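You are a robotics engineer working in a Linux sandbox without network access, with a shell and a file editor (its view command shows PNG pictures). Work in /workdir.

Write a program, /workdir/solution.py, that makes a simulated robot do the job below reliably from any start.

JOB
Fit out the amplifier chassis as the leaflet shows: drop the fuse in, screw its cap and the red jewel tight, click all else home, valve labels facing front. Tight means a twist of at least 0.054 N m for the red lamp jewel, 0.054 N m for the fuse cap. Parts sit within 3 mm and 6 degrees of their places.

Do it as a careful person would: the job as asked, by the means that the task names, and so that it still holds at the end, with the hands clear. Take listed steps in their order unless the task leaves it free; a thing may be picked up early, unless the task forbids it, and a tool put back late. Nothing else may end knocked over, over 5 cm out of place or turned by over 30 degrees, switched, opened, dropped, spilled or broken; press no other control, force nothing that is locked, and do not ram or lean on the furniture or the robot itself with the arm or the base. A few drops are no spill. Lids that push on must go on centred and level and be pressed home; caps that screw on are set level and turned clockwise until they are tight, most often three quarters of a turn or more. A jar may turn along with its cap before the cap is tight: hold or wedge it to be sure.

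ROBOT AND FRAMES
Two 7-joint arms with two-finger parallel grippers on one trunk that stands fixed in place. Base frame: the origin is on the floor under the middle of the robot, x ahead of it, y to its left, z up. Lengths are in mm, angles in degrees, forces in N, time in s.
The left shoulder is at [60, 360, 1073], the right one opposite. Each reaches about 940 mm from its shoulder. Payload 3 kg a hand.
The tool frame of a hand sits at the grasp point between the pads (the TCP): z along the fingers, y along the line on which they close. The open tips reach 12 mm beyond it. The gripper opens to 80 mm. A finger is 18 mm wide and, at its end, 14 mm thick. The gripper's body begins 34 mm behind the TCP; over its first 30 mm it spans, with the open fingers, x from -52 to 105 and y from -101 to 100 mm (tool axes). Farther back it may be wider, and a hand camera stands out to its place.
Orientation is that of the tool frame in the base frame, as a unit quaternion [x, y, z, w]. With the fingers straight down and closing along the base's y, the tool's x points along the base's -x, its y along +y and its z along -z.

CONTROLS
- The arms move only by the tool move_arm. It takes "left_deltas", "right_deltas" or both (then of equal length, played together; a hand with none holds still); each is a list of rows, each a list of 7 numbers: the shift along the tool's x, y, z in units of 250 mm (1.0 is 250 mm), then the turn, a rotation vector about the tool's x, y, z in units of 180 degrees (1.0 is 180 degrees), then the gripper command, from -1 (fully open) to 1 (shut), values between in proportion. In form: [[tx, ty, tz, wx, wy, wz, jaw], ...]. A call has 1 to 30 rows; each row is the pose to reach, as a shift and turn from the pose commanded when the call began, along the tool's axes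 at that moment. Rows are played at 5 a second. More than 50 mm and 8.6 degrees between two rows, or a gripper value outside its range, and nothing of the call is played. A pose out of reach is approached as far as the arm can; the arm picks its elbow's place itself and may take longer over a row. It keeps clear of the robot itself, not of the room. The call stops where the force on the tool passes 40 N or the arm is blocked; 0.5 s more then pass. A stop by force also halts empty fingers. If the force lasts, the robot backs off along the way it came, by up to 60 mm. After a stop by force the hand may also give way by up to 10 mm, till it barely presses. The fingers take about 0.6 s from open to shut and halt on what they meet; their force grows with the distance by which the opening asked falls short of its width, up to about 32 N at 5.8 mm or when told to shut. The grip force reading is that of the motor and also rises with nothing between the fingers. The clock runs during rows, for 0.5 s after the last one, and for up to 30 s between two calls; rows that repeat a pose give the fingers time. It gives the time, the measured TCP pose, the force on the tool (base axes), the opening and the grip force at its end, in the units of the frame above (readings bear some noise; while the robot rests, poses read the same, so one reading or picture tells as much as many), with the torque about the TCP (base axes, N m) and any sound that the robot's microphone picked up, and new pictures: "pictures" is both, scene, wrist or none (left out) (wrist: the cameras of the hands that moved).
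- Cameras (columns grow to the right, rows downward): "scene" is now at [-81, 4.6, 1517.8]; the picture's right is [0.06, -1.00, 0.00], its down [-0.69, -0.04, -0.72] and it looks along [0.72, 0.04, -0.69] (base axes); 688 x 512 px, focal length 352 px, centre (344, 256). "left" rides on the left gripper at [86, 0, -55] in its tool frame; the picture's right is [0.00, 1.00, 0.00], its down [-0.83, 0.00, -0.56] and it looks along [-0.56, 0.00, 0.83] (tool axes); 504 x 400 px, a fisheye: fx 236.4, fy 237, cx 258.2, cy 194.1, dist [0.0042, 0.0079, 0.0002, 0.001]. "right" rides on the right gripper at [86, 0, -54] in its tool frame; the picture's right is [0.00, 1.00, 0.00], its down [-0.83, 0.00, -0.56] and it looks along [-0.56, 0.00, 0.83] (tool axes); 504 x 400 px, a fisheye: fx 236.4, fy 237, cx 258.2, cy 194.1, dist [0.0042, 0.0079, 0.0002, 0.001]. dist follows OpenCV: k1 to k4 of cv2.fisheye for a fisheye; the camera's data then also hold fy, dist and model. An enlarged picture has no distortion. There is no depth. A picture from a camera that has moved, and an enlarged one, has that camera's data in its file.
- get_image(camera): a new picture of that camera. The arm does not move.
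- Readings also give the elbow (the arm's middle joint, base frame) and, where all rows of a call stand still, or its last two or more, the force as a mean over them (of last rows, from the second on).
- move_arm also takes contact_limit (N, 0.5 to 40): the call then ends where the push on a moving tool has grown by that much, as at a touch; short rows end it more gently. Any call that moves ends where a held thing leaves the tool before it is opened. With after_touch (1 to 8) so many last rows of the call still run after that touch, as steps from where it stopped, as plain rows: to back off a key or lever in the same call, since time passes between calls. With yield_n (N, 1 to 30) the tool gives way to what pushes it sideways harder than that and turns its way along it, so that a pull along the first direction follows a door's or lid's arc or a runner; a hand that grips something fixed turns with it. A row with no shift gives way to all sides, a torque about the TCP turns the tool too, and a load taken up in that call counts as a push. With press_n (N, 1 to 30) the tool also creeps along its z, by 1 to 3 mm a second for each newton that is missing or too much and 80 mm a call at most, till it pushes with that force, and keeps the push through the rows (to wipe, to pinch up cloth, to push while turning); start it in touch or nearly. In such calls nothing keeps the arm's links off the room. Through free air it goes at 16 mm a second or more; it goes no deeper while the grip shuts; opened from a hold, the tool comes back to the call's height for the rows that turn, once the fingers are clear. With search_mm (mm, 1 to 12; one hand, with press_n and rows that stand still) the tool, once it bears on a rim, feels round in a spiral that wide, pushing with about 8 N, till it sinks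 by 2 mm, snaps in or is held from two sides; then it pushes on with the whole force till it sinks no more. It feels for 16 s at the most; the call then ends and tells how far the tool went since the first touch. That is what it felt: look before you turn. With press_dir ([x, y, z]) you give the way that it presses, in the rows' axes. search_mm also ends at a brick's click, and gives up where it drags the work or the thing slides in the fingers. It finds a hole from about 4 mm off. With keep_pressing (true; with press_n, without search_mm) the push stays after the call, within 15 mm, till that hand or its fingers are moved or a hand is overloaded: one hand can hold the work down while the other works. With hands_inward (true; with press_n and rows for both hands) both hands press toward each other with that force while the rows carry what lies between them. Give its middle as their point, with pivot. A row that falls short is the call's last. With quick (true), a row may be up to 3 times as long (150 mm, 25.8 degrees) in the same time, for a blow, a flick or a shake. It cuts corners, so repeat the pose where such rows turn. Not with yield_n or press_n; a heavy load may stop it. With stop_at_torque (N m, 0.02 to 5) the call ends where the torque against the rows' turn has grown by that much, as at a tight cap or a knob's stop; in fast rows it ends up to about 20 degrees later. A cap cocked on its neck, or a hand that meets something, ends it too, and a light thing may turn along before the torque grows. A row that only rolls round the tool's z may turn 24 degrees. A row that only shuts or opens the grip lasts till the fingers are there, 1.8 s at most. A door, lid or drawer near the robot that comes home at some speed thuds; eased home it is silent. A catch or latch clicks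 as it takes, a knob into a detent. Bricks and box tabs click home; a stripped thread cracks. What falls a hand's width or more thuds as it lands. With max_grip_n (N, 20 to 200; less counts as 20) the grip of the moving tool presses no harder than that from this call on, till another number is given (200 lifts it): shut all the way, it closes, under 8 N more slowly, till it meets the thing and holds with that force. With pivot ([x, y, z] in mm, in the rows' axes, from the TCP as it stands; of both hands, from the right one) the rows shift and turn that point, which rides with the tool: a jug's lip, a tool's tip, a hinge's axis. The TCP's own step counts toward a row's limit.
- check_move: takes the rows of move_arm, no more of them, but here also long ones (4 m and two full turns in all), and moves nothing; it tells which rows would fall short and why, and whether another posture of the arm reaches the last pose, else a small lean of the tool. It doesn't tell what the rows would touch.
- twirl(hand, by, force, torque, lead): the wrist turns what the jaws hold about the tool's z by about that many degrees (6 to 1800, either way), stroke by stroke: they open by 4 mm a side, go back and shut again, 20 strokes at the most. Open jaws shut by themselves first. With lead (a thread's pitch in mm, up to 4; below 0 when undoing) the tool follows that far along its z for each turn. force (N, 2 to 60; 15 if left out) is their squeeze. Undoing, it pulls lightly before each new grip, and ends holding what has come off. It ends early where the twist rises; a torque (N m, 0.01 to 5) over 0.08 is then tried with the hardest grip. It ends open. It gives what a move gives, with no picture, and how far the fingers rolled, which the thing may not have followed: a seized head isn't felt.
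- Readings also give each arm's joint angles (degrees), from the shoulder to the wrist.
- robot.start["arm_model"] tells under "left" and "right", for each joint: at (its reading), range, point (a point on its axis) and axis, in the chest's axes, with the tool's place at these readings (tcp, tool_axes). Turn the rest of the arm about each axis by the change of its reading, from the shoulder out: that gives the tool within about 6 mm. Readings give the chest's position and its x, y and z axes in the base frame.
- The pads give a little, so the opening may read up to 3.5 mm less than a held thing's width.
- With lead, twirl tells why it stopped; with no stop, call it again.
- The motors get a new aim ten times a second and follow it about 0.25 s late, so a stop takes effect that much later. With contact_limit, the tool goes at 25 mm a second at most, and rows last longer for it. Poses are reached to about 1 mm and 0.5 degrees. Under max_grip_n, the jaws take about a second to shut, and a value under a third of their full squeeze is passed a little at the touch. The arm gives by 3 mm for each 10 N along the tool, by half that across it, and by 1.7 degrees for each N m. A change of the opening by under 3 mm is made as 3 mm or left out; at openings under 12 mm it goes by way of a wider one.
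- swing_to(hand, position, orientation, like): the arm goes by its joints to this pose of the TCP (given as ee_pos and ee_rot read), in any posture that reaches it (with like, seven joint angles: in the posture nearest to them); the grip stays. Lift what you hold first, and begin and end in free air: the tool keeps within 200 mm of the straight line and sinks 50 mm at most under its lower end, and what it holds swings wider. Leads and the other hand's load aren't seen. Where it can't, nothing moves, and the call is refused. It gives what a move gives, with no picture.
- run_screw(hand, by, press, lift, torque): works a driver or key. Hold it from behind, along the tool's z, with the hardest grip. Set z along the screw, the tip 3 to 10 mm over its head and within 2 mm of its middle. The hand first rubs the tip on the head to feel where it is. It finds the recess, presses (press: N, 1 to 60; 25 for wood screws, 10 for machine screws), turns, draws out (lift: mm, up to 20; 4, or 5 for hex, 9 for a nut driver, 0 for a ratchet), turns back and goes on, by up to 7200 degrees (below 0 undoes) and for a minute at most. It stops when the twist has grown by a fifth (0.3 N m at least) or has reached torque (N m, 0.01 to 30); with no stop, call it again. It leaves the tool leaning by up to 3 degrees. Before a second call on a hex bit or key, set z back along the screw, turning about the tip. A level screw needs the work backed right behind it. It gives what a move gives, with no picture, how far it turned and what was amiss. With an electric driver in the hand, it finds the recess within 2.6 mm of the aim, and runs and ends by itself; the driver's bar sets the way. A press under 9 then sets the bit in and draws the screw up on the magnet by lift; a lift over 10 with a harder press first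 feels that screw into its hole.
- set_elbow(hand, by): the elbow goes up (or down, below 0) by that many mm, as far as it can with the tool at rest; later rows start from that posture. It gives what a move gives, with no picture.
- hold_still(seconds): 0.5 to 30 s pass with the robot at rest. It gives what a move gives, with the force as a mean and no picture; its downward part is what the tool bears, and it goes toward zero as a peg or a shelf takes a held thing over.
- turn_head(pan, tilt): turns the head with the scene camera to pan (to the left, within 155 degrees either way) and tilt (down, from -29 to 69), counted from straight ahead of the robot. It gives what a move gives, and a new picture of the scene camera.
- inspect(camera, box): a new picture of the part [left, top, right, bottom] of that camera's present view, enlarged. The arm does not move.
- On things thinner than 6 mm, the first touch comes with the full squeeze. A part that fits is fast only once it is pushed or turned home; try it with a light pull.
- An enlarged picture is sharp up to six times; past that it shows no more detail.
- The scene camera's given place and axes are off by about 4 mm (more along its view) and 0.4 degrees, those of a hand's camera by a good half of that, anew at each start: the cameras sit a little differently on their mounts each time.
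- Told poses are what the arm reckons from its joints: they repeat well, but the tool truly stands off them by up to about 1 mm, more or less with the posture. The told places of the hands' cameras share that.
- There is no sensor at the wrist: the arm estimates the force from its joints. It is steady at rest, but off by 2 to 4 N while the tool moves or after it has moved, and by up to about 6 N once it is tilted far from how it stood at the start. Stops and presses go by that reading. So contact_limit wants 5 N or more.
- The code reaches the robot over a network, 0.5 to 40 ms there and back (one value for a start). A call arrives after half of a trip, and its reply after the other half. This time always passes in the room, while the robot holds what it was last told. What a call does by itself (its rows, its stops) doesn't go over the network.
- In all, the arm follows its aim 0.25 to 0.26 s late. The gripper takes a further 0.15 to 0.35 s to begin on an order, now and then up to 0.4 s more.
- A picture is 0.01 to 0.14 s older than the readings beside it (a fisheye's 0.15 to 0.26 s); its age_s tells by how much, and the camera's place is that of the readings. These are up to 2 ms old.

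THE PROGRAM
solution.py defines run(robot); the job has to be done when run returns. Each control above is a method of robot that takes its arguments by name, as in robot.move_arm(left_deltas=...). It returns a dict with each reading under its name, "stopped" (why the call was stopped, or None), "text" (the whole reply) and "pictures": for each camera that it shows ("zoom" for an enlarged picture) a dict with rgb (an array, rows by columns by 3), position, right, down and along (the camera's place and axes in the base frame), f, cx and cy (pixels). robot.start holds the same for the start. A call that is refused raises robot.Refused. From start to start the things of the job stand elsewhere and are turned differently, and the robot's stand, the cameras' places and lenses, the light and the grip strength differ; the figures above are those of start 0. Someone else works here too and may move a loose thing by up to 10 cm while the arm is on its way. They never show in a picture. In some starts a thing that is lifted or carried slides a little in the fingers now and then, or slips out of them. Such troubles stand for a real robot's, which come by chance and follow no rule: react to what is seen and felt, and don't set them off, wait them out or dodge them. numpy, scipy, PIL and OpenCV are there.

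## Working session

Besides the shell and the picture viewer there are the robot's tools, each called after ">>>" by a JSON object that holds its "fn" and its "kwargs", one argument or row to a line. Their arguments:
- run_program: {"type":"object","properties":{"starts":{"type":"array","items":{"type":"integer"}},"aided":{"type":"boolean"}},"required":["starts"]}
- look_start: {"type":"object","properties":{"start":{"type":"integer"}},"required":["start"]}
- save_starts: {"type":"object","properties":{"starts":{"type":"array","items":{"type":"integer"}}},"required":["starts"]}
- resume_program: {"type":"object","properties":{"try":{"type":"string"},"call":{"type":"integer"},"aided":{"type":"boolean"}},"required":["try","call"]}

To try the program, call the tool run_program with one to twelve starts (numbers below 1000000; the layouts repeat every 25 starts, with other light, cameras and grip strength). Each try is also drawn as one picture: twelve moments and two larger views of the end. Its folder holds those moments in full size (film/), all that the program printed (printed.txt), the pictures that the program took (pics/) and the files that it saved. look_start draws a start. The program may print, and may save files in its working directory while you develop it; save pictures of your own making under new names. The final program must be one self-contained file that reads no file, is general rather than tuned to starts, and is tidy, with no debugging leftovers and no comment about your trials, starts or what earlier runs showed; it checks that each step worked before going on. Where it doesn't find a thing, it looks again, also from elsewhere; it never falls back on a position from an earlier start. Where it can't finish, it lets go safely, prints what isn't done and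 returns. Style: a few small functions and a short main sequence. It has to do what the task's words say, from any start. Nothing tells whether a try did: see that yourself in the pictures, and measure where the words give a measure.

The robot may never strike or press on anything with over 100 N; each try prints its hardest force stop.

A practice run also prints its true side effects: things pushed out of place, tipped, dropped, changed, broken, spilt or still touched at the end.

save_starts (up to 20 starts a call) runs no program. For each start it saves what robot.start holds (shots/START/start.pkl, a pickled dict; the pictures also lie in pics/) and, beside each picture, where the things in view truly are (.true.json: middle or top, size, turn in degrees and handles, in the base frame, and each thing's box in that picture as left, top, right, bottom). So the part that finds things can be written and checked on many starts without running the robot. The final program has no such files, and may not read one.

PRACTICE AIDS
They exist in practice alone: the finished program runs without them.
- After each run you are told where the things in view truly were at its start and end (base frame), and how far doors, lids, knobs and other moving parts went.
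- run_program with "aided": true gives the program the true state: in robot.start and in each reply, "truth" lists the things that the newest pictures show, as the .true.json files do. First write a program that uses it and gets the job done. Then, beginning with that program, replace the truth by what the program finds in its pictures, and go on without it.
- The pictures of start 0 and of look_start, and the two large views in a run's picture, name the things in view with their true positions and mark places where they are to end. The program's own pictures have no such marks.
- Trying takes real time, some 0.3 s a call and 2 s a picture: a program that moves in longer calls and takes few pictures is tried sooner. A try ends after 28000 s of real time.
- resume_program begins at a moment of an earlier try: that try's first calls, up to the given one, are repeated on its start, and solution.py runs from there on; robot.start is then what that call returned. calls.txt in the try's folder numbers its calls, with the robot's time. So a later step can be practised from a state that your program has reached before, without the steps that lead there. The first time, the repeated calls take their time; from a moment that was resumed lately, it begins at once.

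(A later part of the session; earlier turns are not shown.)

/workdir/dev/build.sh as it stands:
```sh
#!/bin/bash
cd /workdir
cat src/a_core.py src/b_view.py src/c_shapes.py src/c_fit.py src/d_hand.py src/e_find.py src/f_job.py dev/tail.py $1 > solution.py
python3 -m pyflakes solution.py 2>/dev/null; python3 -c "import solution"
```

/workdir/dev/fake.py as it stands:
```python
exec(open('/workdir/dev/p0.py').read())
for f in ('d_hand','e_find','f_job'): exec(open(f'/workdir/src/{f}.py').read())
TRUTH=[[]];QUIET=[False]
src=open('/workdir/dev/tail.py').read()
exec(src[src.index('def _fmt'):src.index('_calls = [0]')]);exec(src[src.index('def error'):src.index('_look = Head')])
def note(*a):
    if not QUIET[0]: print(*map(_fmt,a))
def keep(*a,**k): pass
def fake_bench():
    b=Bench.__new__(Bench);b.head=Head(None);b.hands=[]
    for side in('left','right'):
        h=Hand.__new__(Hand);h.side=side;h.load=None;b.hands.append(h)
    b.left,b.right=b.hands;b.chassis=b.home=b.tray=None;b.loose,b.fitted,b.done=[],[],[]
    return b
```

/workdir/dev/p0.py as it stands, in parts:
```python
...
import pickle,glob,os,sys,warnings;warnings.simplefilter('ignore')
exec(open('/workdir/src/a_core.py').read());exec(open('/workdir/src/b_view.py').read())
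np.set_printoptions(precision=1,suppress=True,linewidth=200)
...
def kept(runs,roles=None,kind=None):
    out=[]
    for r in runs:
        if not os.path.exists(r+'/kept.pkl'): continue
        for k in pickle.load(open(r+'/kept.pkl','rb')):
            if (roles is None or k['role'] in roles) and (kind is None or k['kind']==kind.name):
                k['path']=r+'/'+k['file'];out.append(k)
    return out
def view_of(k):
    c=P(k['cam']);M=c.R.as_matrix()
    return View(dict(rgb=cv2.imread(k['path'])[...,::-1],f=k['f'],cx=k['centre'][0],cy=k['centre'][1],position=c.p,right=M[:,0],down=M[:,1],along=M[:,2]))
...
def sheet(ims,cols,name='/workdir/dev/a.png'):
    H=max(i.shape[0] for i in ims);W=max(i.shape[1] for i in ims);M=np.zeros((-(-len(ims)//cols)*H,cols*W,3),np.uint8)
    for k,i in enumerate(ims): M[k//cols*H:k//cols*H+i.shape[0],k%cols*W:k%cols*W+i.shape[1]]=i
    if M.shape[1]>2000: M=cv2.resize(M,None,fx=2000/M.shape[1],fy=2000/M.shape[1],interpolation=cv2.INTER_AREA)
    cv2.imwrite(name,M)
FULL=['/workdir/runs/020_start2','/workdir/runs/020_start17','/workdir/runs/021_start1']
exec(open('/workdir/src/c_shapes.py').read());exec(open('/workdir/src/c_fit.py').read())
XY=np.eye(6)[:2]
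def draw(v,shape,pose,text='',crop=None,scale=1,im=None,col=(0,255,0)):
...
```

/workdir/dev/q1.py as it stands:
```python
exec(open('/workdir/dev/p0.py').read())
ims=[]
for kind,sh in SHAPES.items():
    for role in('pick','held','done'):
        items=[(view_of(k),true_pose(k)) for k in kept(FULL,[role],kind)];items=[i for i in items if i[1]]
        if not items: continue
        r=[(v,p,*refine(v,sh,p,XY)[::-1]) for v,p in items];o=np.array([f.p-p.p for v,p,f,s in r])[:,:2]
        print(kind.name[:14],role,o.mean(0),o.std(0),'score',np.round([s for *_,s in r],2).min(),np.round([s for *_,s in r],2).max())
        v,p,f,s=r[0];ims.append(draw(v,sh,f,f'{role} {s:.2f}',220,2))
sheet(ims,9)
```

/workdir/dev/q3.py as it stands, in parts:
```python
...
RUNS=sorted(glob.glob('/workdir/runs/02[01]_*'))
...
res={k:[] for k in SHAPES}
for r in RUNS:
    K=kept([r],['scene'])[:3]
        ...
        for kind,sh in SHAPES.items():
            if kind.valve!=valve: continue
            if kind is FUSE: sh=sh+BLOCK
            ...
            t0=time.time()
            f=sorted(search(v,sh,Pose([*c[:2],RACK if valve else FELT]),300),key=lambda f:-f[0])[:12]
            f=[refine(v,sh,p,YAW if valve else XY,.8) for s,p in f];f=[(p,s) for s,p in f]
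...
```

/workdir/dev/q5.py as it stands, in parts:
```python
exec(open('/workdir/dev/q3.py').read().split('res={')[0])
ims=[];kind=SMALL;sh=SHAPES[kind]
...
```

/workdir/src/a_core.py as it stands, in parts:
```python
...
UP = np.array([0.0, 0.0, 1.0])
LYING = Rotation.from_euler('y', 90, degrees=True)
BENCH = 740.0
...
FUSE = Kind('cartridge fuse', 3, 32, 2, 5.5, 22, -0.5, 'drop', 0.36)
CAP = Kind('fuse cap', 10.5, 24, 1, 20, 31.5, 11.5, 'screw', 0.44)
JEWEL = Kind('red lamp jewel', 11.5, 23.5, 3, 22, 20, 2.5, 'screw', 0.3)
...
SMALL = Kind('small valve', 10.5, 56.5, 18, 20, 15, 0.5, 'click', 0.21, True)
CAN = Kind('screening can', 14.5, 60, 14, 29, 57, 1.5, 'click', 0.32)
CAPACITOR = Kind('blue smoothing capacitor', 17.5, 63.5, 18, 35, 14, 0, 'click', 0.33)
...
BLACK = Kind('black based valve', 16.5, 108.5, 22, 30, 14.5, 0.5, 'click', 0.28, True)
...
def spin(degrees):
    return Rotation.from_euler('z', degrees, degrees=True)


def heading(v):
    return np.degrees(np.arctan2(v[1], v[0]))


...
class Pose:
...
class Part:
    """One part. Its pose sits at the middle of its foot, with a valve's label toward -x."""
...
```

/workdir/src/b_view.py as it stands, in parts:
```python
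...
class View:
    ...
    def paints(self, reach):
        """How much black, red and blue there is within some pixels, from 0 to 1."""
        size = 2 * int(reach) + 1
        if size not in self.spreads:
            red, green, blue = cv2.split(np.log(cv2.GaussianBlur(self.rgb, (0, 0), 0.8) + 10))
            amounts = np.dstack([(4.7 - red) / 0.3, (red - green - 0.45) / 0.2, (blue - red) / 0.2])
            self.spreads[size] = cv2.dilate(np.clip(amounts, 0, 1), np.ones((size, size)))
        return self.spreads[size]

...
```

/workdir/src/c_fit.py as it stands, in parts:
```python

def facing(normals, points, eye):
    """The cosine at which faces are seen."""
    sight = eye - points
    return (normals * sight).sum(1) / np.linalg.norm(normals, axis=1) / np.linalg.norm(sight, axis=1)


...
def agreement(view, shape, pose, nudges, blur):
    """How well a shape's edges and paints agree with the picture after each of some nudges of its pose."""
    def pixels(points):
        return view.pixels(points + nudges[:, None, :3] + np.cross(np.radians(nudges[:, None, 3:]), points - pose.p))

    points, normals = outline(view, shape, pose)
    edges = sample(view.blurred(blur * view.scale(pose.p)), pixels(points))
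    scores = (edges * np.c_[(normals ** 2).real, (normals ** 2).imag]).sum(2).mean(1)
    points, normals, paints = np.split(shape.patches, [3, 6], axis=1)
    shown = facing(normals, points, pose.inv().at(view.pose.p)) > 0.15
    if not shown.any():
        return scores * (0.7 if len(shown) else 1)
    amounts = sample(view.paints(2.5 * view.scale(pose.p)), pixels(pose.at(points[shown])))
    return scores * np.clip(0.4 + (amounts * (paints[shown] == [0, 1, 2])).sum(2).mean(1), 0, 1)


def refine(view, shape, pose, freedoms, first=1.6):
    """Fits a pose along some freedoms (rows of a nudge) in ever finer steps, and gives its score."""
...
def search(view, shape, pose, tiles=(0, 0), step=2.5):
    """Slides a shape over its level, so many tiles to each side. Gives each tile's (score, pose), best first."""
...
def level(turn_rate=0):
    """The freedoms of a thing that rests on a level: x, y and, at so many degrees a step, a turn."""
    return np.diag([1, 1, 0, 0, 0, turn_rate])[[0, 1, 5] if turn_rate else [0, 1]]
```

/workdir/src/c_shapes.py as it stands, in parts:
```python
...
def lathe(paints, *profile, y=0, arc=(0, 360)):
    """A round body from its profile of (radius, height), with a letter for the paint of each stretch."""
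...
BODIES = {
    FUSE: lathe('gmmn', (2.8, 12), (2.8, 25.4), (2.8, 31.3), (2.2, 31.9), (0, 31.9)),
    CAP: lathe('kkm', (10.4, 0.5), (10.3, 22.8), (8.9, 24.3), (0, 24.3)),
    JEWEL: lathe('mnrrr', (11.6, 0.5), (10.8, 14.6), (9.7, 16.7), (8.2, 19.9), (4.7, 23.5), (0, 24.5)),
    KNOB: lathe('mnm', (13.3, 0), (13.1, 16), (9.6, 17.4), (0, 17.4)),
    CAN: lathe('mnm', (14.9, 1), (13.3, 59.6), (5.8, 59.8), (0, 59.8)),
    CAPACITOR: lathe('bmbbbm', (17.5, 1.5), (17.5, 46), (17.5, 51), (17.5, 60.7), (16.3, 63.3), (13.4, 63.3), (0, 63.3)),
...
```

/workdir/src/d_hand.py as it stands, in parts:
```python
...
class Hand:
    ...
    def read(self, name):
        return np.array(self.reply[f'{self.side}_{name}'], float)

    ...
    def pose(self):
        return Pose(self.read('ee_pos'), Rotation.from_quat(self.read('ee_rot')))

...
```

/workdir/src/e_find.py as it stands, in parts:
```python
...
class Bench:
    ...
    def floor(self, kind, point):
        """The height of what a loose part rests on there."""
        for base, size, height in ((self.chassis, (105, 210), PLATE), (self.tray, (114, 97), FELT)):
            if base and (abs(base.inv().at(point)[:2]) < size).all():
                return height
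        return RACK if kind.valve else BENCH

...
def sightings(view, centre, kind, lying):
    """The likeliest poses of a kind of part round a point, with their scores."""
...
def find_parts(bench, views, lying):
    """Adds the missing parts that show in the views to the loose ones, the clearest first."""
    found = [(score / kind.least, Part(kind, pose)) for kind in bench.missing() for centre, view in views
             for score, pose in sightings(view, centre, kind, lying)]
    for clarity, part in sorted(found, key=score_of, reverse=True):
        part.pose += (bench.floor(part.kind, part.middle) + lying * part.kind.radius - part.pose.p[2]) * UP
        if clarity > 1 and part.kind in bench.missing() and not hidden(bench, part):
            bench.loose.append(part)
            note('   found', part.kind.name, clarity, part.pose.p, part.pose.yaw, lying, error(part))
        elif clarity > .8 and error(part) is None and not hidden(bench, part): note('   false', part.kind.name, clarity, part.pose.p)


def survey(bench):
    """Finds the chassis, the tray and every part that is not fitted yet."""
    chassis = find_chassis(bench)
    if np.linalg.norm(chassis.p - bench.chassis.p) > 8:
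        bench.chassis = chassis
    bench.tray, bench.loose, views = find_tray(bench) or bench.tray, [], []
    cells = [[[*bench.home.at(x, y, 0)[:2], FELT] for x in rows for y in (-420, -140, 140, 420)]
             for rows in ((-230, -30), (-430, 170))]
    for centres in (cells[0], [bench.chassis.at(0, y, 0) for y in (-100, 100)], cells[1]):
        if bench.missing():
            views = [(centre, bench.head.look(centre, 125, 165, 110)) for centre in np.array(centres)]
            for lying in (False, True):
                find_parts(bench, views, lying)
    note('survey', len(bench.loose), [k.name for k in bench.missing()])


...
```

```bash
cd /workdir; python3 - <<'EOF'
s=open('/workdir/src/c_fit.py').read()
s=s.replace("""    scores = (edges * np.c_[(normals ** 2).real, (normals ** 2).imag]).sum(2).mean(1)
""","""    each = (edges * np.c_[(normals ** 2).real, (normals ** 2).imag]).sum(2)
    scores = each.mean(1)
    scores -= abs((each - scores[:, None]) @ normals ** 2) / len(points) * BAL[0] / (1 - abs(np.mean(normals ** 2)) ** 2)
""")
s=s.replace("\n\ndef facing","\nBAL=[0]\ndef facing",1)
open('/workdir/src/c_fit.py','w').write(s)
EOF
cat > dev/q13.py <<'EOF'
exec(open('/workdir/dev/fake.py').read())
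r='/workdir/runs/021_start6';K=kept([r],['scene']);V=[view_of(k) for k in K]
T=[t for t in K[1]['truth'] if t['tilt']>10][0];print(T)
ims=[]
for bal in (0,.5,1):
    BAL[0]=bal
    for kind in (CAN,CAPACITOR,SMALL,BLACK,CAP,FUSE):
        f=[]
        for v,c in((V[1],(800,-120)),(V[1],(620,-120)),(V[2],(660,520))):
            f+=sightings(v,np.array([*c,BENCH]),kind,True)
        f=sorted([(s,Part(kind,p).middle,p) for s,p in f],key=score_of,reverse=True)
        good=[x for x in f if np.linalg.norm(x[1]-T['centre'])<20];bad=[x for x in f if np.linalg.norm(x[1]-T['centre'])>=20]
        print(bal,kind.name[:8],'good',[(round(float(s),2),round(float(heading(p.axis)))) for s,m,p in good[:3]],'bad',[(round(float(s),2),m[:2].round().tolist()) for s,m,p in bad[:2]])
        if kind is CAN and good: ims.append(draw(V[1],BODIES[CAN],good[0][2],'',300,5))
sheet(ims,3)
EOF
time python3 dev/q13.py
```

```text
{'name': 'screening can', 'centre': [905.0, -119.0, 755.0], 'size': [29.0, 29.0, 60.0], 'yaw': 98.0, 'tilt': 90, 'foot_top_z': [740.0, 769.0]}
0 screenin good [] bad [(0.47, [586.0, -52.0]), (0.47, [772.0, -202.0])]
0 blue smo good [] bad [(0.31, [794.0, -167.0]), (0.3, [795.0, -83.0])]
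0 small va good [] bad [(0.4, [811.0, -44.0]), (0.4, [810.0, -128.0])]
0 black ba good [] bad [(0.48, [745.0, -8.0]), (0.46, [749.0, -8.0])]
0 fuse cap good [] bad [(0.56, [647.0, -150.0]), (0.56, [647.0, -149.0])]
0 cartridg good [] bad [(0.55, [785.0, -3.0]), (0.54, [781.0, -3.0])]
0.5 screenin good [(0.26, -89)] bad [(0.43, [586.0, -52.0]), (0.41, [714.0, -57.0])]
0.5 blue smo good [] bad [(0.31, [794.0, -166.0]), (0.29, [794.0, -83.0])]
0.5 small va good [] bad [(0.36, [780.0, -47.0]), (0.36, [584.0, -45.0])]
0.5 black ba good [] bad [(0.35, [745.0, -8.0]), (0.32, [749.0, -8.0])]
0.5 fuse cap good [] bad [(0.56, [647.0, -150.0]), (0.56, [647.0, -150.0])]
0.5 cartridg good [] bad [(0.44, [597.0, -53.0]), (0.43, [800.0, -40.0])]
1 screenin good [(0.24, 86)] bad [(0.4, [586.0, -53.0]), (0.39, [790.0, 42.0])]
1 blue smo good [] bad [(0.3, [794.0, -167.0]), (0.25, [789.0, -83.0])]
1 small va good [] bad [(0.36, [780.0, -47.0]), (0.36, [780.0, -47.0])]
1 black ba good [] bad [(0.27, [804.0, -45.0]), (0.26, [585.0, -72.0])]
1 fuse cap good [] bad [(0.55, [647.0, -150.0]), (0.55, [647.0, -150.0])]
1 cartridg good [] bad [(0.45, [581.0, -39.0]), (0.41, [611.0, -182.0])]
real	1m55.518s
user	3m49.268s
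sys	0m0.148s
```

View /workdir/dev/a.png

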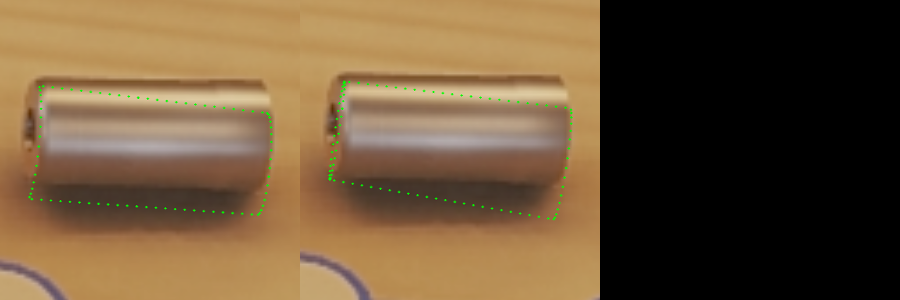

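```bash
cd /workdir; python3 - <<'EOF'
s=open('/workdir/src/c_shapes.py').read()
s=s.replace("CAN: lathe('mnm', (14.9, 1), (13.3, 59.6), (5.8, 59.8), (0, 59.8))","CAN: lathe('mmnm', (14.6, 0.5), (14.4, 58.7), (13.3, 59.8), (5.8, 59.8), (0, 59.8))")
open('/workdir/src/c_shapes.py','w').write(s)
EOF
cat > dev/q14.py <<'EOF'
exec(open('/workdir/dev/fake.py').read())
r='/workdir/runs/021_start6';K=kept([r],['scene']);V=[view_of(k) for k in K];ims=[]
for bal in (0,1):
  BAL[0]=bal
  for h in (98,-82):
    R=spin(h)*LYING;p=Pose(np.array([896,-122,754.5])-30*R.apply(UP),R)
    fr=level(2);fr[2,:3]=-np.cross(np.radians([0,0,2]),30*p.axis)
    for step in (2.5,4):
      out=[]
      for dh in (0,5,7.5):
        q=Pose(p.p,spin(dh)*R);s0,q=search(V[1],BODIES[CAN],q,step=step)[0];s,q=refine(V[1],BODIES[CAN],q,fr);out.append((round(float(s0),2),round(float(s),2),round(float(heading(q.axis)))))
      print(bal,h,step,out)
    s,q=refine(V[1],BODIES[CAN],p,fr);ims.append(draw(V[1],BODIES[CAN],q,f'{s:.2f}',300,5))
sheet(ims,4)
EOF
export OMP_NUM_THREADS=1 OPENBLAS_NUM_THREADS=1; python3 dev/q14.py; python3 dev/q1.py | grep scree; python3 dev/q14.py >/dev/null
```

```text
0 98 2.5 [(0.3, 0.33, 98), (0.26, 0.33, 99), (0.21, 0.33, 98)]
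0 98 4 [(0.32, 0.33, 98), (0.26, 0.33, 99), (0.22, 0.33, 99)]
0 -82 2.5 [(0.34, 0.33, -80), (0.31, 0.33, -80), (0.29, 0.33, -80)]
0 -82 4 [(0.37, 0.33, -83), (0.35, 0.33, -81), (0.34, 0.33, -80)]
1 98 2.5 [(0.24, 0.27, 98), (0.2, 0.27, 97), (0.15, 0.27, 98)]
1 98 4 [(0.26, 0.27, 98), (0.19, 0.27, 98), (0.15, 0.26, 100)]
1 -82 2.5 [(0.27, 0.29, -83), (0.24, 0.31, -82), (0.21, 0.31, -82)]
1 -82 4 [(0.24, 0.29, -84), (0.2, 0.29, -83), (0.18, 0.29, -83)]
screening can pick [0.2 0.3] [0.5 0.6] score 0.32 0.44
screening can held [0.1 0.6] [0.6 0.7] score 0.36 0.48
screening can done [0.1 0.6] [0.5 0.2] score 0.36 0.39
```

View /workdir/dev/a.png

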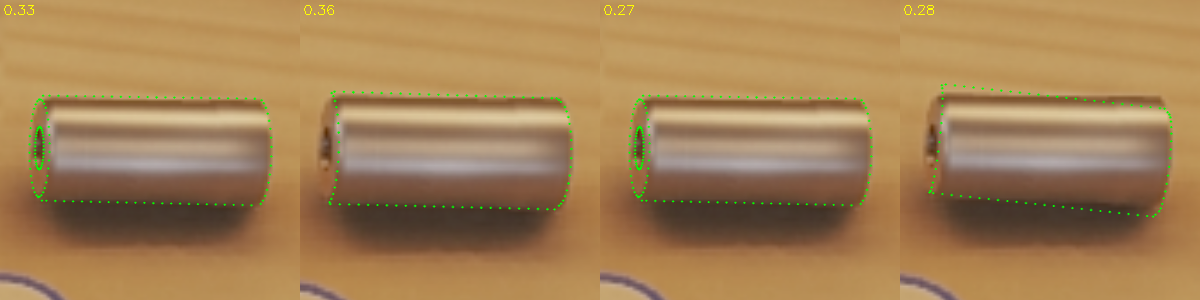

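```bash
cd /workdir; export OMP_NUM_THREADS=1 OPENBLAS_NUM_THREADS=1; python3 - <<'EOF'
s=open('/workdir/src/c_shapes.py').read()
s=s.replace("CAN: lathe('mmnm', (14.6, 0.5), (14.4, 58.7), (13.3, 59.8), (5.8, 59.8), (0, 59.8))","CAN: lathe('mnm', (14.8, 1), (13.3, 59.6), (5.8, 59.8), (0, 59.8))")
open('/workdir/src/c_shapes.py','w').write(s)
s=open('/workdir/dev/q3.py').read()
s=s.replace("FELT]),300)","FELT]),(6,5))").replace("res={k","BAL[0]=float(sys.argv[1])\nres={k").replace("for r in RUNS:","for r in RUNS[2:]:")
open('/workdir/dev/q3.py','w').write(s)
EOF
python3 dev/q3.py 0 > /tmp/b0 & python3 dev/q3.py 1 > /tmp/b1; wait; cat /tmp/b0 /tmp/b1
```

```text
cartridge  0.65/0.21blue 0.69/0.21 0.67/0.21blue 0.64/0.22 0.70/0.20 0.68/0.21blue 0.65/0.21blue 0.65/0.20scre 0.67/0.21blue
fuse cap 0.61/0.33blue 0.75/0.34scre 0.70/0.33red  0.65/0.31red  0.69/0.33ampl 0.70/0.35ampl 0.65/0.36ampl 0.59/0.38ampl 0.69/0.32scre
red lamp j 0.42/0.23 0.45/0.25 0.43/0.22 0.43/0.23 0.43/0.29 0.43/0.21 0.42/0.21 0.44/0.23 0.40/0.16
amplifier  0.54/0.29blue 0.56/0.37scre 0.61/0.31blue 0.66/0.34blue 0.64/0.34blue 0.62/0.34blue 0.66/0.32blue 0.61/0.33blue 0.67/0.28blue
screening  0.58/0.23blue 0.59/0.29 0.59/0.26blue 0.56/0.25blue 0.60/0.26blue 0.58/0.25blue 0.57/0.22blue 0.60/0.25blue 0.59/0.23blue
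blue smoot 0.53/0.13blue 0.53/0.12blue 0.50/0.13blue 0.52/0.20blue 0.56/0.14 0.50/0.12blue 0.53/0.19blue 0.50/0.11blue 0.52/0.12blue
small valv 0.34/0.26rect 0.38/0.23blac 0.23/0.27rect 0.32/0.26rect 0.39/0.23rect 0.31/0.24blac 0.38/0.26rect 0.22/0.24blac 0.41/0.22rect
rectifier  0.44/0.21blac 0.45/0.21blac 0.42/0.19blac 0.42/0.22blac 0.43/0.21blac 0.43/0.19blac 0.45/0.22blac 0.42/0.20blac 0.46/0.22blac
black base 0.45/0.34rect 0.44/0.32rect 0.44/0.34rect 0.44/0.34rect 0.44/0.34rect 0.44/0.36rect 0.43/0.35rect 0.44/0.34rect 0.45/0.34rect
0.8521947860717773
cartridge  0.60/0.18 0.64/0.19 0.63/0.19 0.59/0.21 0.66/0.15 0.64/0.18 0.61/0.20 0.61/0.18 0.64/0.19
fuse cap 0.56/0.27red  0.68/0.31red  0.62/0.30red  0.63/0.27red  0.65/0.27red  0.64/0.30red  0.61/0.31ampl 0.55/0.34ampl 0.63/0.25red 
red lamp j 0.37/0.22 0.39/0.24 0.38/0.14 0.36/0.16ampl 0.36/0.25 0.37/0.14 0.37/0.15ampl 0.39/0.23 0.35/0.14
amplifier  0.51/0.28blue 0.00/0.35scre 0.61/0.29blue 0.64/0.32blue 0.62/0.33blue 0.61/0.33blue 0.63/0.31blue 0.60/0.31blue 0.65/0.27blue
screening  0.47/0.17red  0.48/0.20blue 0.50/0.19blue 0.47/0.21 0.47/0.20blue 0.47/0.21 0.47/0.17red  0.54/0.19 0.49/0.19
blue smoot 0.42/0.11blue 0.43/0.10scre 0.41/0.10blue 0.00/0.19blue 0.47/0.09scre 0.41/0.09blue 0.45/0.18blue 0.43/0.09blue 0.42/0.12blue
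small valv 0.31/0.21rect 0.36/0.24rect 0.21/0.19rect 0.30/0.21blac 0.36/0.18blac 0.29/0.17rect 0.33/0.20blac 0.20/0.15blac 0.38/0.19blac
rectifier  0.42/0.17blac 0.44/0.20blac 0.39/0.14blac 0.38/0.20blac 0.41/0.19blac 0.41/0.18blac 0.43/0.21blac 0.41/0.17blac 0.44/0.18blac
black base 0.42/0.30rect 0.43/0.28rect 0.41/0.31rect 0.41/0.29rect 0.42/0.30rect 0.41/0.31rect 0.41/0.28rect 0.39/0.30rect 0.43/0.30rect
0.7461221218109131
```

```bash
cd /workdir; export OMP_NUM_THREADS=1 OPENBLAS_NUM_THREADS=1; python3 - <<'EOF'
s=open('/workdir/src/c_fit.py').read()
s=s.replace("\nBAL=[0]\n","\n\n")
s=s.replace("""    each = (edges * np.c_[(normals ** 2).real, (normals ** 2).imag]).sum(2)
    scores = each.mean(1)
    scores -= abs((each - scores[:, None]) @ normals ** 2) / len(points) * BAL[0] / (1 - abs(np.mean(normals ** 2)) ** 2)
""","""    scores = (edges * np.c_[(normals ** 2).real, (normals ** 2).imag]).sum(2).mean(1)
""")
open('/workdir/src/c_fit.py','w').write(s)
s=open('/workdir/src/b_view.py').read()
s=s.replace("""            amounts = np.dstack([(4.7 - red) / 0.3, (red - green - 0.45) / 0.2, (blue - red) / 0.2])
""","""            cast = np.clip(np.median(red - green), 0.22, 0.4)
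            amounts = np.dstack([(4.7 - red) / 0.3, (red - green) / cast - 1.4, (blue - red) / 0.2]) * [1, 2, 1]
""")
open('/workdir/src/b_view.py','w').write(s)
s=open('/workdir/dev/q3.py').read()
s=s.replace("BAL[0]=float(sys.argv[1])\n","").replace("if kind.valve!=valve: continue","if kind.valve!=valve or not (valve or kind is JEWEL): continue").replace("RUNS[2:]","RUNS")
open('/workdir/dev/q3.py','w').write(s)
s=open('/workdir/src/e_find.py').read()
s=s.replace("""        part.pose += (bench.floor(part.kind, part.middle) + lying * part.kind.radius - part.pose.p[2]) * UP
        if clarity > 1 and""","""        rise = bench.floor(part.kind, part.middle) + lying * part.kind.radius - part.pose.p[2]
        sight = bench.head.whole.pose.p - part.middle
        part.pose += sight * rise / sight[2]
        if abs(rise) > 10: continue
        if clarity > 1 and""")
s=s.replace("for lying in (False, True):","for lying in (False,):")
open('/workdir/src/e_find.py','w').write(s)
EOF
python3 dev/q3.py; python3 dev/q1.py | grep -E "valv|jewel" | cut -c1-80; dev/build.sh
```

```text
cartridge  
fuse cap 
red lamp j 0.42/0.19 0.45/0.20 0.42/0.23 0.45/0.25 0.43/0.22 0.43/0.23 0.43/0.29 0.43/0.21 0.42/0.21 0.44/0.23 0.40/0.16
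amplifier  
screening  
blue smoot 
small valv 0.35/0.27rect 0.30/0.26blac 0.35/0.26rect 0.38/0.23blac 0.35/0.32blac 0.32/0.26rect 0.39/0.24rect 0.39/0.24blac 0.38/0.22blac 0.36/0.23blac 0.41/0.22rect
rectifier  0.45/0.20blac 0.45/0.20blac 0.44/0.21blac 0.45/0.21blac 0.42/0.19blac 0.42/0.22blac 0.43/0.21blac 0.43/0.19blac 0.45/0.22blac 0.42/0.20blac 0.46/0.22blac
black base 0.46/0.35rect 0.45/0.34rect 0.45/0.34rect 0.44/0.32rect 0.44/0.34rect 0.44/0.34rect 0.44/0.34rect 0.44/0.36rect 0.43/0.35rect 0.44/0.34rect 0.45/0.34rect
0.8409950733184814
red lamp jewel pick [0.1 0.5] [0.3 0.4] score 0.37 0.41
red lamp jewel held [-0.1 -0.3] [0.5 0.3] score 0.33 0.38
red lamp jewel done [-0.   0.2] [0.4 0.5] score 0.41 0.51
small valve pick [0.1 0.6] [0.5 0.4] score 0.53 0.61
small valve held [0.5 0.5] [0.4 0.6] score 0.33 0.57
small valve done [-0.   0.4] [0.2 0.5] score 0.46 0.55
rectifier valv pick [-0.3  0.4] [0.4 0.2] score 0.37 0.39
rectifier valv held [-0.1  0.3] [0.1 0.7] score 0.39 0.41
rectifier valv done [0.5 0.6] [0.1 0.6] score 0.29 0.32
```

>>> {"fn": "run_program", "kwargs": {
  "starts": [0,3,5,9,18,16],
  "aided": true
}}

```text
start 0: the program ran to its end; ended at 1297 s after 850 calls; force stops 11, the hardest at 50 N; side effects: kit chassis was pushed out of place; picture: runs/022_start0/film.png
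truly, at the start (base frame, mm): small valve middle [686.0, 626.0, 776.0], turned -91.0 degrees; small valve middle [685.0, 565.0, 776.0], turned -91.0 degrees; small valve middle [683.0, 503.0, 776.0], turned -91.0 degrees; black based valve middle [771.0, 625.0, 802.0], turned -91.0 degrees; black based valve middle [770.0, 563.0, 802.0], turned -91.0 degrees; rectifier valve middle [768.0, 501.0, 808.0], turned -91.0 degrees; screening can middle [748.0, -51.0, 776.0], turned -90.0 degrees; screening can middle [748.0, -115.0, 776.0], turned -90.0 degrees; screening can middle [748.0, -179.0, 776.0], turned -90.0 degrees; blue smoothing capacitor middle [815.0, -75.0, 777.0], turned -90.0 degrees; blue smoothing capacitor middle [815.0, -155.0, 777.0], turned -90.0 degrees; amplifier knob middle [796.0, -242.0, 748.0], turned 106.0 degrees; amplifier knob middle [700.0, -93.0, 754.0], turned -90.0 degrees; red lamp jewel middle [652.0, -119.0, 758.0], turned -90.0 degrees; fuse cap middle [700.0, -145.0, 758.0], turned -90.0 degrees; chassis parts tray middle [740.0, -115.0, 749.0], turned -90.0 degrees
truly, at the end (base frame, mm): small valve middle [744.0, 388.0, 824.0], turned -94.0 degrees; small valve middle [740.0, 323.0, 824.0], turned -94.0 degrees; small valve middle [736.0, 258.0, 824.0], turned -92.0 degrees; black based valve middle [813.0, 298.0, 850.0], turned -92.0 degrees; black based valve middle [809.0, 226.0, 850.0], turned -96.0 degrees; rectifier valve middle [805.0, 150.0, 857.0], turned -92.0 degrees; screening can middle [736.0, 258.0, 827.0], turned -108.0 degrees; screening can middle [740.0, 323.0, 827.0], turned -60.0 degrees; screening can middle [743.0, 388.0, 827.0], turned -93.0 degrees; blue smoothing capacitor middle [732.0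, 180.0, 827.0], turned -141.0 degrees; blue smoothing capacitor middle [724.0, 110.0, 827.0], turned -92.0 degrees; amplifier knob middle [682.0, 358.0, 806.0], turned 23.0 degrees; amplifier knob middle [678.0, 291.0, 806.0], turned -93.0 degrees; red lamp jewel middle [667.0, 139.0, 810.0], turned -94.0 degrees; fuse cap middle [669.0, 55.0, 819.0], turned -87.0 degrees; hand microphone middle [483.0, 670.0, 774.0], turned 94.0 degrees
Trouble: stopped in row 1 (left hand): the force on the tool passed its limit at 40 N (the readings are from after the stop); the commanded pose is now the measured one
Trouble: stopped in row 3 (left hand): the force on the tool passed its limit at 50 N (the readings are from after the stop); the commanded pose is now the measured one
Trouble: stopped in row 2 (left hand): the force on the tool passed its limit at 40 N (the readings are from after the stop); the commanded pose is now the measured one

start 3: the program ran to its end; ended at 1181 s after 811 calls; force stops 4, the hardest at 124 N; side effects: none; picture: runs/022_start3/film.png
truly, at the start (base frame, mm): small valve middle [650.0, 578.0, 776.0], turned -93.0 degrees; small valve middle [647.0, 516.0, 776.0], turned -93.0 degrees; small valve middle [644.0, 454.0, 776.0], turned -93.0 degrees; black based valve middle [735.0, 574.0, 802.0], turned -93.0 degrees; black based valve middle [732.0, 512.0, 802.0], turned -93.0 degrees; rectifier valve middle [729.0, 450.0, 808.0], turned -93.0 degrees; screening can middle [690.0, -108.0, 776.0], turned -92.0 degrees; screening can middle [688.0, -172.0, 776.0], turned -92.0 degrees; screening can middle [685.0, -236.0, 776.0], turned -92.0 degrees; blue smoothing capacitor middle [756.0, -135.0, 777.0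], turned -92.0 degrees; blue smoothing capacitor middle [753.0, -215.0, 777.0], turned -92.0 degrees; amplifier knob middle [598.0, -100.0, 754.0], turned -92.0 degrees; amplifier knob middle [641.0, -148.0, 754.0], turned -92.0 degrees; red lamp jewel middle [592.0, -172.0, 758.0], turned -92.0 degrees; fuse cap middle [639.0, -200.0, 758.0], turned -92.0 degrees; chassis parts tray middle [680.0, -172.0, 749.0], turned -92.0 degrees
truly, at the end (base frame, mm): small valve middle [762.0, 342.0, 824.0], turned -91.0 degrees; small valve middle [766.0, 277.0, 824.0], turned -88.0 degrees; small valve middle [771.0, 213.0, 824.0], turned -86.0 degrees; black based valve middle [842.0, 261.0, 850.0], turned -87.0 degrees; black based valve middle [847.0, 189.0, 850.0], turned -90.0 degrees; rectifier valve middle [852.0, 113.0, 857.0], turned -84.0 degrees; screening can middle [770.0, 213.0, 827.0], turned -72.0 degrees; screening can middle [766.0, 277.0, 827.0], turned -89.0 degrees; screening can middle [762.0, 342.0, 827.0], turned -89.0 degrees; blue smoothing capacitor middle [776.0, 135.0, 827.0], turned -105.0 degrees; blue smoothing capacitor middle [776.0, 65.0, 827.0], turned -89.0 degrees; amplifier knob middle [709.0, 239.0, 806.0], turned -89.0 degrees; amplifier knob middle [704.0, 305.0, 806.0], turned -89.0 degrees; red lamp jewel middle [716.0, 86.0, 810.0], turned -90.0 degrees; fuse cap middle [728.0, 3.0, 819.0], turned -89.0 degrees; hand microphone middle [433.0, 620.0, 774.0], turned 94.0 degrees
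Trouble: the chassis is not to be seen
Trouble: the chassis is not to be seen
Trouble: the chassis is not to be seen

start 5: the program ran to its end; ended at 1343 s after 877 calls; force stops 8, the hardest at 165 N; side effects: kit chassis was pushed out of place; picture: runs/022_start5/film.png
truly, at the start (base frame, mm): small valve middle [728.0, 590.0, 776.0], turned -92.0 degrees; small valve middle [726.0, 528.0, 776.0], turned -92.0 degrees; small valve middle [724.0, 466.0, 776.0], turned -92.0 degrees; black based valve middle [813.0, 587.0, 802.0], turned -92.0 degrees; black based valve middle [811.0, 525.0, 802.0], turned -92.0 degrees; rectifier valve middle [809.0, 463.0, 808.0], turned -92.0 degrees; screening can middle [776.0, -125.0, 776.0], turned -91.0 degrees; screening can middle [775.0, -189.0, 776.0], turned -91.0 degrees; screening can middle [773.0, -253.0, 776.0], turned -91.0 degrees; blue smoothing capacitor middle [842.0, -150.0, 777.0], turned -91.0 degrees; blue smoothing capacitor middle [841.0, -230.0, 777.0], turned -91.0 degrees; amplifier knob middle [683.0, -119.0, 754.0], turned -91.0 degrees; amplifier knob middle [727.0, -166.0, 754.0], turned -91.0 degrees; red lamp jewel middle [679.0, -191.0, 758.0], turned -91.0 degrees; fuse cap middle [726.0, -218.0, 758.0], turned -91.0 degrees; chassis parts tray middle [767.0, -189.0, 749.0], turned -91.0 degrees
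truly, at the end (base frame, mm): small valve middle [761.0, 344.0, 824.0], turned -85.0 degrees; small valve middle [766.0, 279.0, 824.0], turned -85.0 degrees; small valve middle [771.0, 214.0, 824.0], turned -85.0 degrees; black based valve middle [842.0, 264.0, 850.0], turned -84.0 degrees; black based valve middle [847.0, 192.0, 850.0], turned -88.0 degrees; rectifier valve middle [854.0, 116.0, 857.0], turned -83.0 degrees; screening can middle [771.0, 214.0, 827.0], turned -119.0 degrees; screening can middle [766.0, 279.0, 827.0], turned -87.0 degrees; screening can middle [761.0, 344.0, 827.0], turned -87.0 degrees; blue smoothing capacitor middle [778.0, 136.0, 827.0], turned -87.0 degrees; blue smoothing capacitor middle [779.0, 66.0, 827.0], turned -87.0 degrees; amplifier knob middle [709.0, 239.0, 806.0], turned -87.0 degrees; amplifier knob middle [704.0, 306.0, 806.0], turned -55.0 degrees; red lamp jewel middle [718.0, 86.0, 810.0], turned -87.0 degrees; fuse cap middle [732.0, 4.0, 819.0], turned -86.0 degrees; hand microphone middle [534.0, 619.0, 774.0], turned 94.0 degrees
Trouble: stopped in row 1 (left hand): the force on the tool passed its limit at 40 N (the readings are from after the stop); the commanded pose is now the measured one
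Trouble: stopped in row 6 (left hand): the force on the tool passed its limit at 40 N (the readings are from after the stop); the commanded pose is now the measured one

start 9: the program ran to its end; ended at 1355 s after 887 calls; force stops 10, the hardest at 82 N; side effects: kit chassis was pushed out of place; picture: runs/022_start9/film.png
truly, at the start (base frame, mm): cartridge fuse middle [627.0, -252.0, 762.0], turned -89.0 degrees; small valve middle [628.0, 574.0, 776.0], turned -87.0 degrees; small valve middle [631.0, 512.0, 776.0], turned -87.0 degrees; small valve middle [635.0, 450.0, 776.0], turned -87.0 degrees; black based valve middle [713.0, 578.0, 802.0], turned -87.0 degrees; black based valve middle [716.0, 517.0, 802.0], turned -87.0 degrees; rectifier valve middle [720.0, 455.0, 808.0], turned -87.0 degrees; screening can middle [708.0, -123.0, 776.0], turned -89.0 degrees; screening can middle [709.0, -187.0, 776.0], turned -89.0 degrees; screening can middle [710.0, -251.0, 776.0], turned -89.0 degrees; blue smoothing capacitor middle [776.0, -147.0, 777.0], turned -89.0 degrees; blue smoothing capacitor middle [777.0, -227.0, 777.0], turned -89.0 degrees; amplifier knob middle [615.0, -121.0, 754.0], turned -89.0 degrees; amplifier knob middle [661.0, -166.0, 754.0], turned -89.0 degrees; red lamp jewel middle [613.0, -193.0, 758.0], turned -89.0 degrees; fuse cap middle [661.0, -218.0, 758.0], turned -89.0 degrees
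truly, at the end (base frame, mm): cartridge fuse middle [679.0, 6.0, 811.0], turned -93.0 degrees; small valve middle [759.0, 336.0, 824.0], turned -98.0 degrees; small valve middle [755.0, 271.0, 824.0], turned -95.0 degrees; small valve middle [750.0, 206.0, 824.0], turned -95.0 degrees; black based valve middle [827.0, 245.0, 850.0], turned -94.0 degrees; black based valve middle [822.0, 173.0, 850.0], turned -89.0 degrees; rectifier valve middle [816.0, 97.0, 856.0], turned -94.0 degrees; screening can middle [750.0, 206.0, 827.0], turned -93.0 degrees; screening can middle [755.0, 271.0, 827.0], turned -78.0 degrees; screening can middle [759.0, 336.0, 827.0], turned -93.0 degrees; blue smoothing capacitor middle [744.0, 129.0, 827.0], turned -62.0 degrees; blue smoothing capacitor middle [735.0, 59.0, 827.0], turned -93.0 degrees; amplifier knob middle [692.0, 241.0, 806.0], turned -94.0 degrees; amplifier knob middle [697.0, 307.0, 806.0], turned -97.0 degrees; red lamp jewel middle [678.0, 88.0, 810.0], turned -90.0 degrees; fuse cap middle [679.0, 5.0, 819.0], turned -91.0 degrees
Trouble: the cartridge fuse is not where it was
Trouble: the cartridge fuse is not where it was
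Trouble: the cartridge fuse is not where it was
Trouble: the amplifier knob is not where it was
Trouble: stopped in row 2 (left hand): the force on the tool passed its limit at 40 N (the readings are from after the stop); the commanded pose is now the measured one
Trouble: stopped in row 2 (left hand): the force on the tool passed its limit at 76 N (the readings are from after the stop); the commanded pose is now the measured one
Trouble: stopped in row 3 (left hand): the force on the tool passed its limit at 40 N (the readings are from after the stop); the commanded pose is now the measured one

start 18: the program ran to its end; ended at 1243 s after 812 calls; force stops 8, the hardest at 43 N; side effects: kit chassis was pushed out of place; picture: runs/022_start18/film.png
truly, at the start (base frame, mm): small valve middle [701.0, 675.0, 776.0], turned -86.0 degrees; small valve middle [706.0, 613.0, 776.0], turned -86.0 degrees; small valve middle [710.0, 551.0, 776.0], turned -86.0 degrees; black based valve middle [786.0, 681.0, 802.0], turned -86.0 degrees; black based valve middle [790.0, 619.0, 802.0], turned -86.0 degrees; rectifier valve middle [795.0, 557.0, 808.0], turned -86.0 degrees; screening can middle [724.0, -6.0, 776.0], turned -92.0 degrees; screening can middle [722.0, -70.0, 776.0], turned -92.0 degrees; screening can middle [719.0, -134.0, 776.0], turned -92.0 degrees; blue smoothing capacitor middle [790.0, -32.0, 777.0], turned -92.0 degrees; blue smoothing capacitor middle [787.0, -112.0, 777.0], turned -92.0 degrees; amplifier knob middle [631.0, 2.0, 754.0], turned -92.0 degrees; amplifier knob middle [674.0, -46.0, 754.0], turned -92.0 degrees; red lamp jewel middle [626.0, -70.0, 758.0], turned -92.0 degrees; fuse cap middle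 [673.0, -98.0, 758.0], turned -92.0 degrees; chassis parts tray middle [714.0, -69.0, 749.0], turned -92.0 degrees
truly, at the end (base frame, mm): small valve middle [756.0, 438.0, 824.0], turned -92.0 degrees; small valve middle [755.0, 373.0, 824.0], turned -92.0 degrees; small valve middle [754.0, 308.0, 824.0], turned -91.0 degrees; black based valve middle [829.0, 351.0, 850.0], turned -91.0 degrees; black based valve middle [827.0, 279.0, 850.0], turned -96.0 degrees; rectifier valve middle [826.0, 203.0, 857.0], turned -83.0 degrees; screening can middle [754.0, 308.0, 827.0], turned -93.0 degrees; screening can middle [755.0, 373.0, 827.0], turned -93.0 degrees; screening can middle [756.0, 438.0, 827.0], turned -93.0 degrees; blue smoothing capacitor middle [752.0, 230.0, 827.0], turned -45.0 degrees; blue smoothing capacitor middle [747.0, 160.0, 827.0], turned -78.0 degrees; amplifier knob middle [694.0, 339.0, 806.0], turned -108.0 degrees; amplifier knob middle [695.0, 406.0, 806.0], turned -112.0 degrees; red lamp jewel middle [688.0, 186.0, 810.0], turned -93.0 degrees; fuse cap middle [694.0, 103.0, 819.0], turned -94.0 degrees; hand microphone middle [483.0, 720.0, 774.0], turned 94.0 degrees
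Trouble: stopped in row 1 (left hand): the force on the tool passed its limit at 43 N (the readings are from after the stop); the commanded pose is now the measured one
Trouble: stopped in row 3 (left hand): the force on the tool passed its limit at 42 N (the readings are from after the stop); the commanded pose is now the measured one
Trouble: stopped in row 2 (left hand): the force on the tool passed its limit at 40 N (the readings are from after the stop); the commanded pose is now the measured one

start 16: the program ran to its end; ended at 1425 s after 969 calls; force stops 9, the hardest at 95 N; side effects: kit chassis was pushed out of place; picture: runs/022_start16/film.png
truly, at the start (base frame, mm): small valve middle [741.0, 571.0, 776.0], turned -95.0 degrees; small valve middle [736.0, 509.0, 776.0], turned -95.0 degrees; small valve middle [731.0, 447.0, 776.0], turned -95.0 degrees; black based valve middle [826.0, 564.0, 802.0], turned -95.0 degrees; black based valve middle [821.0, 502.0, 802.0], turned -95.0 degrees; rectifier valve middle [816.0, 440.0, 808.0], turned -95.0 degrees; screening can middle [802.0, -109.0, 776.0], turned -92.0 degrees; screening can middle [800.0, -173.0, 776.0], turned -92.0 degrees; screening can middle [797.0, -237.0, 776.0], turned -92.0 degrees; blue smoothing capacitor middle [868.0, -136.0, 777.0], turned -92.0 degrees; blue smoothing capacitor middle [865.0, -216.0, 777.0], turned -92.0 degrees; amplifier knob middle [710.0, -101.0, 754.0], turned -92.0 degrees; amplifier knob middle [753.0, -149.0, 754.0], turned -92.0 degrees; red lamp jewel middle [704.0, -173.0, 758.0], turned -92.0 degrees; fuse cap middle [751.0, -201.0, 758.0], turned -92.0 degrees; chassis parts tray middle [792.0, -173.0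, 749.0], turned -92.0 degrees
truly, at the end (base frame, mm): small valve middle [733.0, 343.0, 824.0], turned -88.0 degrees; small valve middle [735.0, 278.0, 824.0], turned -88.0 degrees; small valve middle [736.0, 213.0, 824.0], turned -88.0 degrees; black based valve middle [810.0, 259.0, 850.0], turned -89.0 degrees; black based valve middle [812.0, 187.0, 850.0], turned -91.0 degrees; rectifier valve middle [813.0, 111.0, 856.0], turned -88.0 degrees; screening can middle [736.0, 213.0, 827.0], turned -136.0 degrees; screening can middle [735.0, 278.0, 827.0], turned -91.0 degrees; screening can middle [733.0, 343.0, 827.0], turned -91.0 degrees; blue smoothing capacitor middle [738.0, 135.0, 827.0], turned -91.0 degrees; blue smoothing capacitor middle [736.0, 65.0, 827.0], turned -91.0 degrees; amplifier knob middle [676.0, 242.0, 806.0], turned -73.0 degrees; amplifier knob middle [674.0, 309.0, 806.0], turned -92.0 degrees; red lamp jewel middle [676.0, 88.0, 810.0], turned -91.0 degrees; fuse cap middle [685.0, 6.0, 819.0], turned -86.0 degrees; hand microphone middle [534.0, 619.0, 774.0], turned 94.0 degrees
Trouble: the chassis is not to be seen
Trouble: stopped in row 1 (left hand): the force on the tool passed its limit at 95 N (the readings are from after the stop); the commanded pose is now the measured one
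Trouble: stopped in row 1 (left hand): the force on the tool passed its limit at 55 N (the readings are from after the stop); the commanded pose is now the measured one
```

```bash
cd /workdir; for s in 5 3; do echo "== $s"; awk '/ back /{f=1} f' runs/022_start$s/notes.txt | grep -v -E "found|false|tray|survey" | sed 's/the force on the tool passed its limit/LIMIT/; s/(the readings are from after the stop)//; s/move_arm stopped in//' | cut -c1-210 | head -34; done
```

```text
== 5
#811 back [-184.5 -0.7 0] 0.90
#818    >  row 8 (left hand): LIMIT at 44 N 
#818 pushed 170 [-2.9 -1.5 0.6] [-27.5 -0.1 0]
#822    >  row 10 (left hand): LIMIT at 40 N 
#822 pushed -125 [-3.2 0.6 3.8] [-42.7 0.1 -0.8]
#826 pushed 170 [1.5 -0.6 1.3] [-70.9 0.5 -0.4]
#827    >  row 1 (left hand): LIMIT at 40 N 
#827 TROUBLE stopped in row 1 (left hand): LIMIT at 40 N ; the commanded pose is now the measured one [624.3 346.8 787.9] [449.7 -400.7 1080.4]
#835 scene chassis 0.58 [740.9 174.9 795.5] -0.10
#838 scene chassis 0.58 [740.9 174.9 795.5] -0.10
#838 back [-180.7 -0.3 0] -0.10
#845 pushed 170 [1.4 -0.7 -0.1] [-18 0.6 -4.4]
#849 pushed -125 [1.1 -1.4 1.3] [-37.7 -2.8 -5]
#853    >  row 4 (left hand): LIMIT at 40 N 
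#853 pushed 170 [0.5 -0.4 0.3] [-59.7 0.3 0.1]
#857    >  row 9 (left hand): LIMIT at 165 N 
#857 pushed -125 [-2.9 1.7 2] [-36.5 -6.4 2]
#859    >  row 6 (left hand): LIMIT at 40 N 
#859 TROUBLE stopped in row 6 (left hand): LIMIT at 40 N ; the commanded pose is now the measured one [664.2 234.9 789.4] [449.8 -400.3 1080.1]
#870 scene chassis 0.27 [652.7 122.9 795.5] -0.40
#871 scene chassis 0.35 [919.7 -76.9 795.5] -0.30
#874 scene chassis 0.27 [652.7 123.5 795.5] -0.40
#875 scene chassis 0.35 [919.7 -76.9 795.5] -0.30
#875 back [-1.9 -252.1 0] -0.30
#877 real time 1874.43 cpu 35.25
== 3
#689 back [-81.5 -0.4 0] 1.30
#694    >  row 9 (left hand): LIMIT at 41 N 
#694 pushed 170 [-3.2 0.8 -0.8] [-22.5 0.9 -0.7]
#698    >  row 9 (left hand): LIMIT at 42 N 
#698 pushed -125 [-4.3 1.2 3.2] [-39.1 -0.1 0.1]
#702 pushed 170 [-0.8 -0.3 0.2] [-54.7 -0.6 -5.9]
#706    >  row 10 (left hand): LIMIT at 124 N 
#706 pushed -125 [-0.1 -0.1 -1.6] [-30.4 -4.7 1.5]
#710    >  row 3 (left hand): LIMIT at 47 N 
#710 pushed 170 [-1.9 -0.2 -0.3] [-45.5 0.2 1.6]
#715 scene chassis 0.26 [576.5 144.3 795.5] 3.70
#716 scene chassis 0.21 [582.1 -40.3 795.5] -1.90
#717 scene chassis 0.26 [585.3 -74.3 795.5] 0.00
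#718 scene chassis 0.23 [584.9 182.3 795.5] 0.00
#720 scene chassis 0.26 [575.9 139.3 795.5] 3.70
#721 scene chassis 0.23 [577.1 -42.3 795.5] -0.10
#722 scene chassis 0.27 [577.3 -74.5 795.5] 0.00
#723 scene chassis 0.22 [577.1 182.7 795.5] 0.10
#725 scene chassis 0.23 [585.1 139.9 795.5] 0.00
#726 scene chassis 0.22 [582.9 -40.1 795.5] -2.00
#727 scene chassis 0.27 [578.3 -73.9 795.5] -0.10
#728 scene chassis 0.23 [585.3 184.7 795.5] 0.10
#728 TROUBLE the chassis is not to be seen [449.8 600.2 1080] [449.8 -400 1079.7]
#732 scene chassis 0.26 [576.9 139.1 795.5] 3.80
#733 scene chassis 0.21 [582.3 -40.1 795.5] -1.90
#734 scene chassis 0.26 [585.3 -74.3 795.5] 0.00
#735 scene chassis 0.23 [584.9 182.5 795.5] 0.00
#737 scene chassis 0.27 [576.1 139.3 795.5] 3.70
#738 scene chassis 0.23 [577.1 -42.1 795.5] -0.10
#739 scene chassis 0.27 [577.3 -74.7 795.5] -0.10
#740 scene chassis 0.22 [577.1 182.7 795.5] 0.10
#742 scene chassis 0.23 [585.3 140.5 795.5] 0.10
#743 scene chassis 0.22 [582.7 -40.3 795.5] -1.90
#744 scene chassis 0.27 [578.3 -73.9 795.5] -0.10
```

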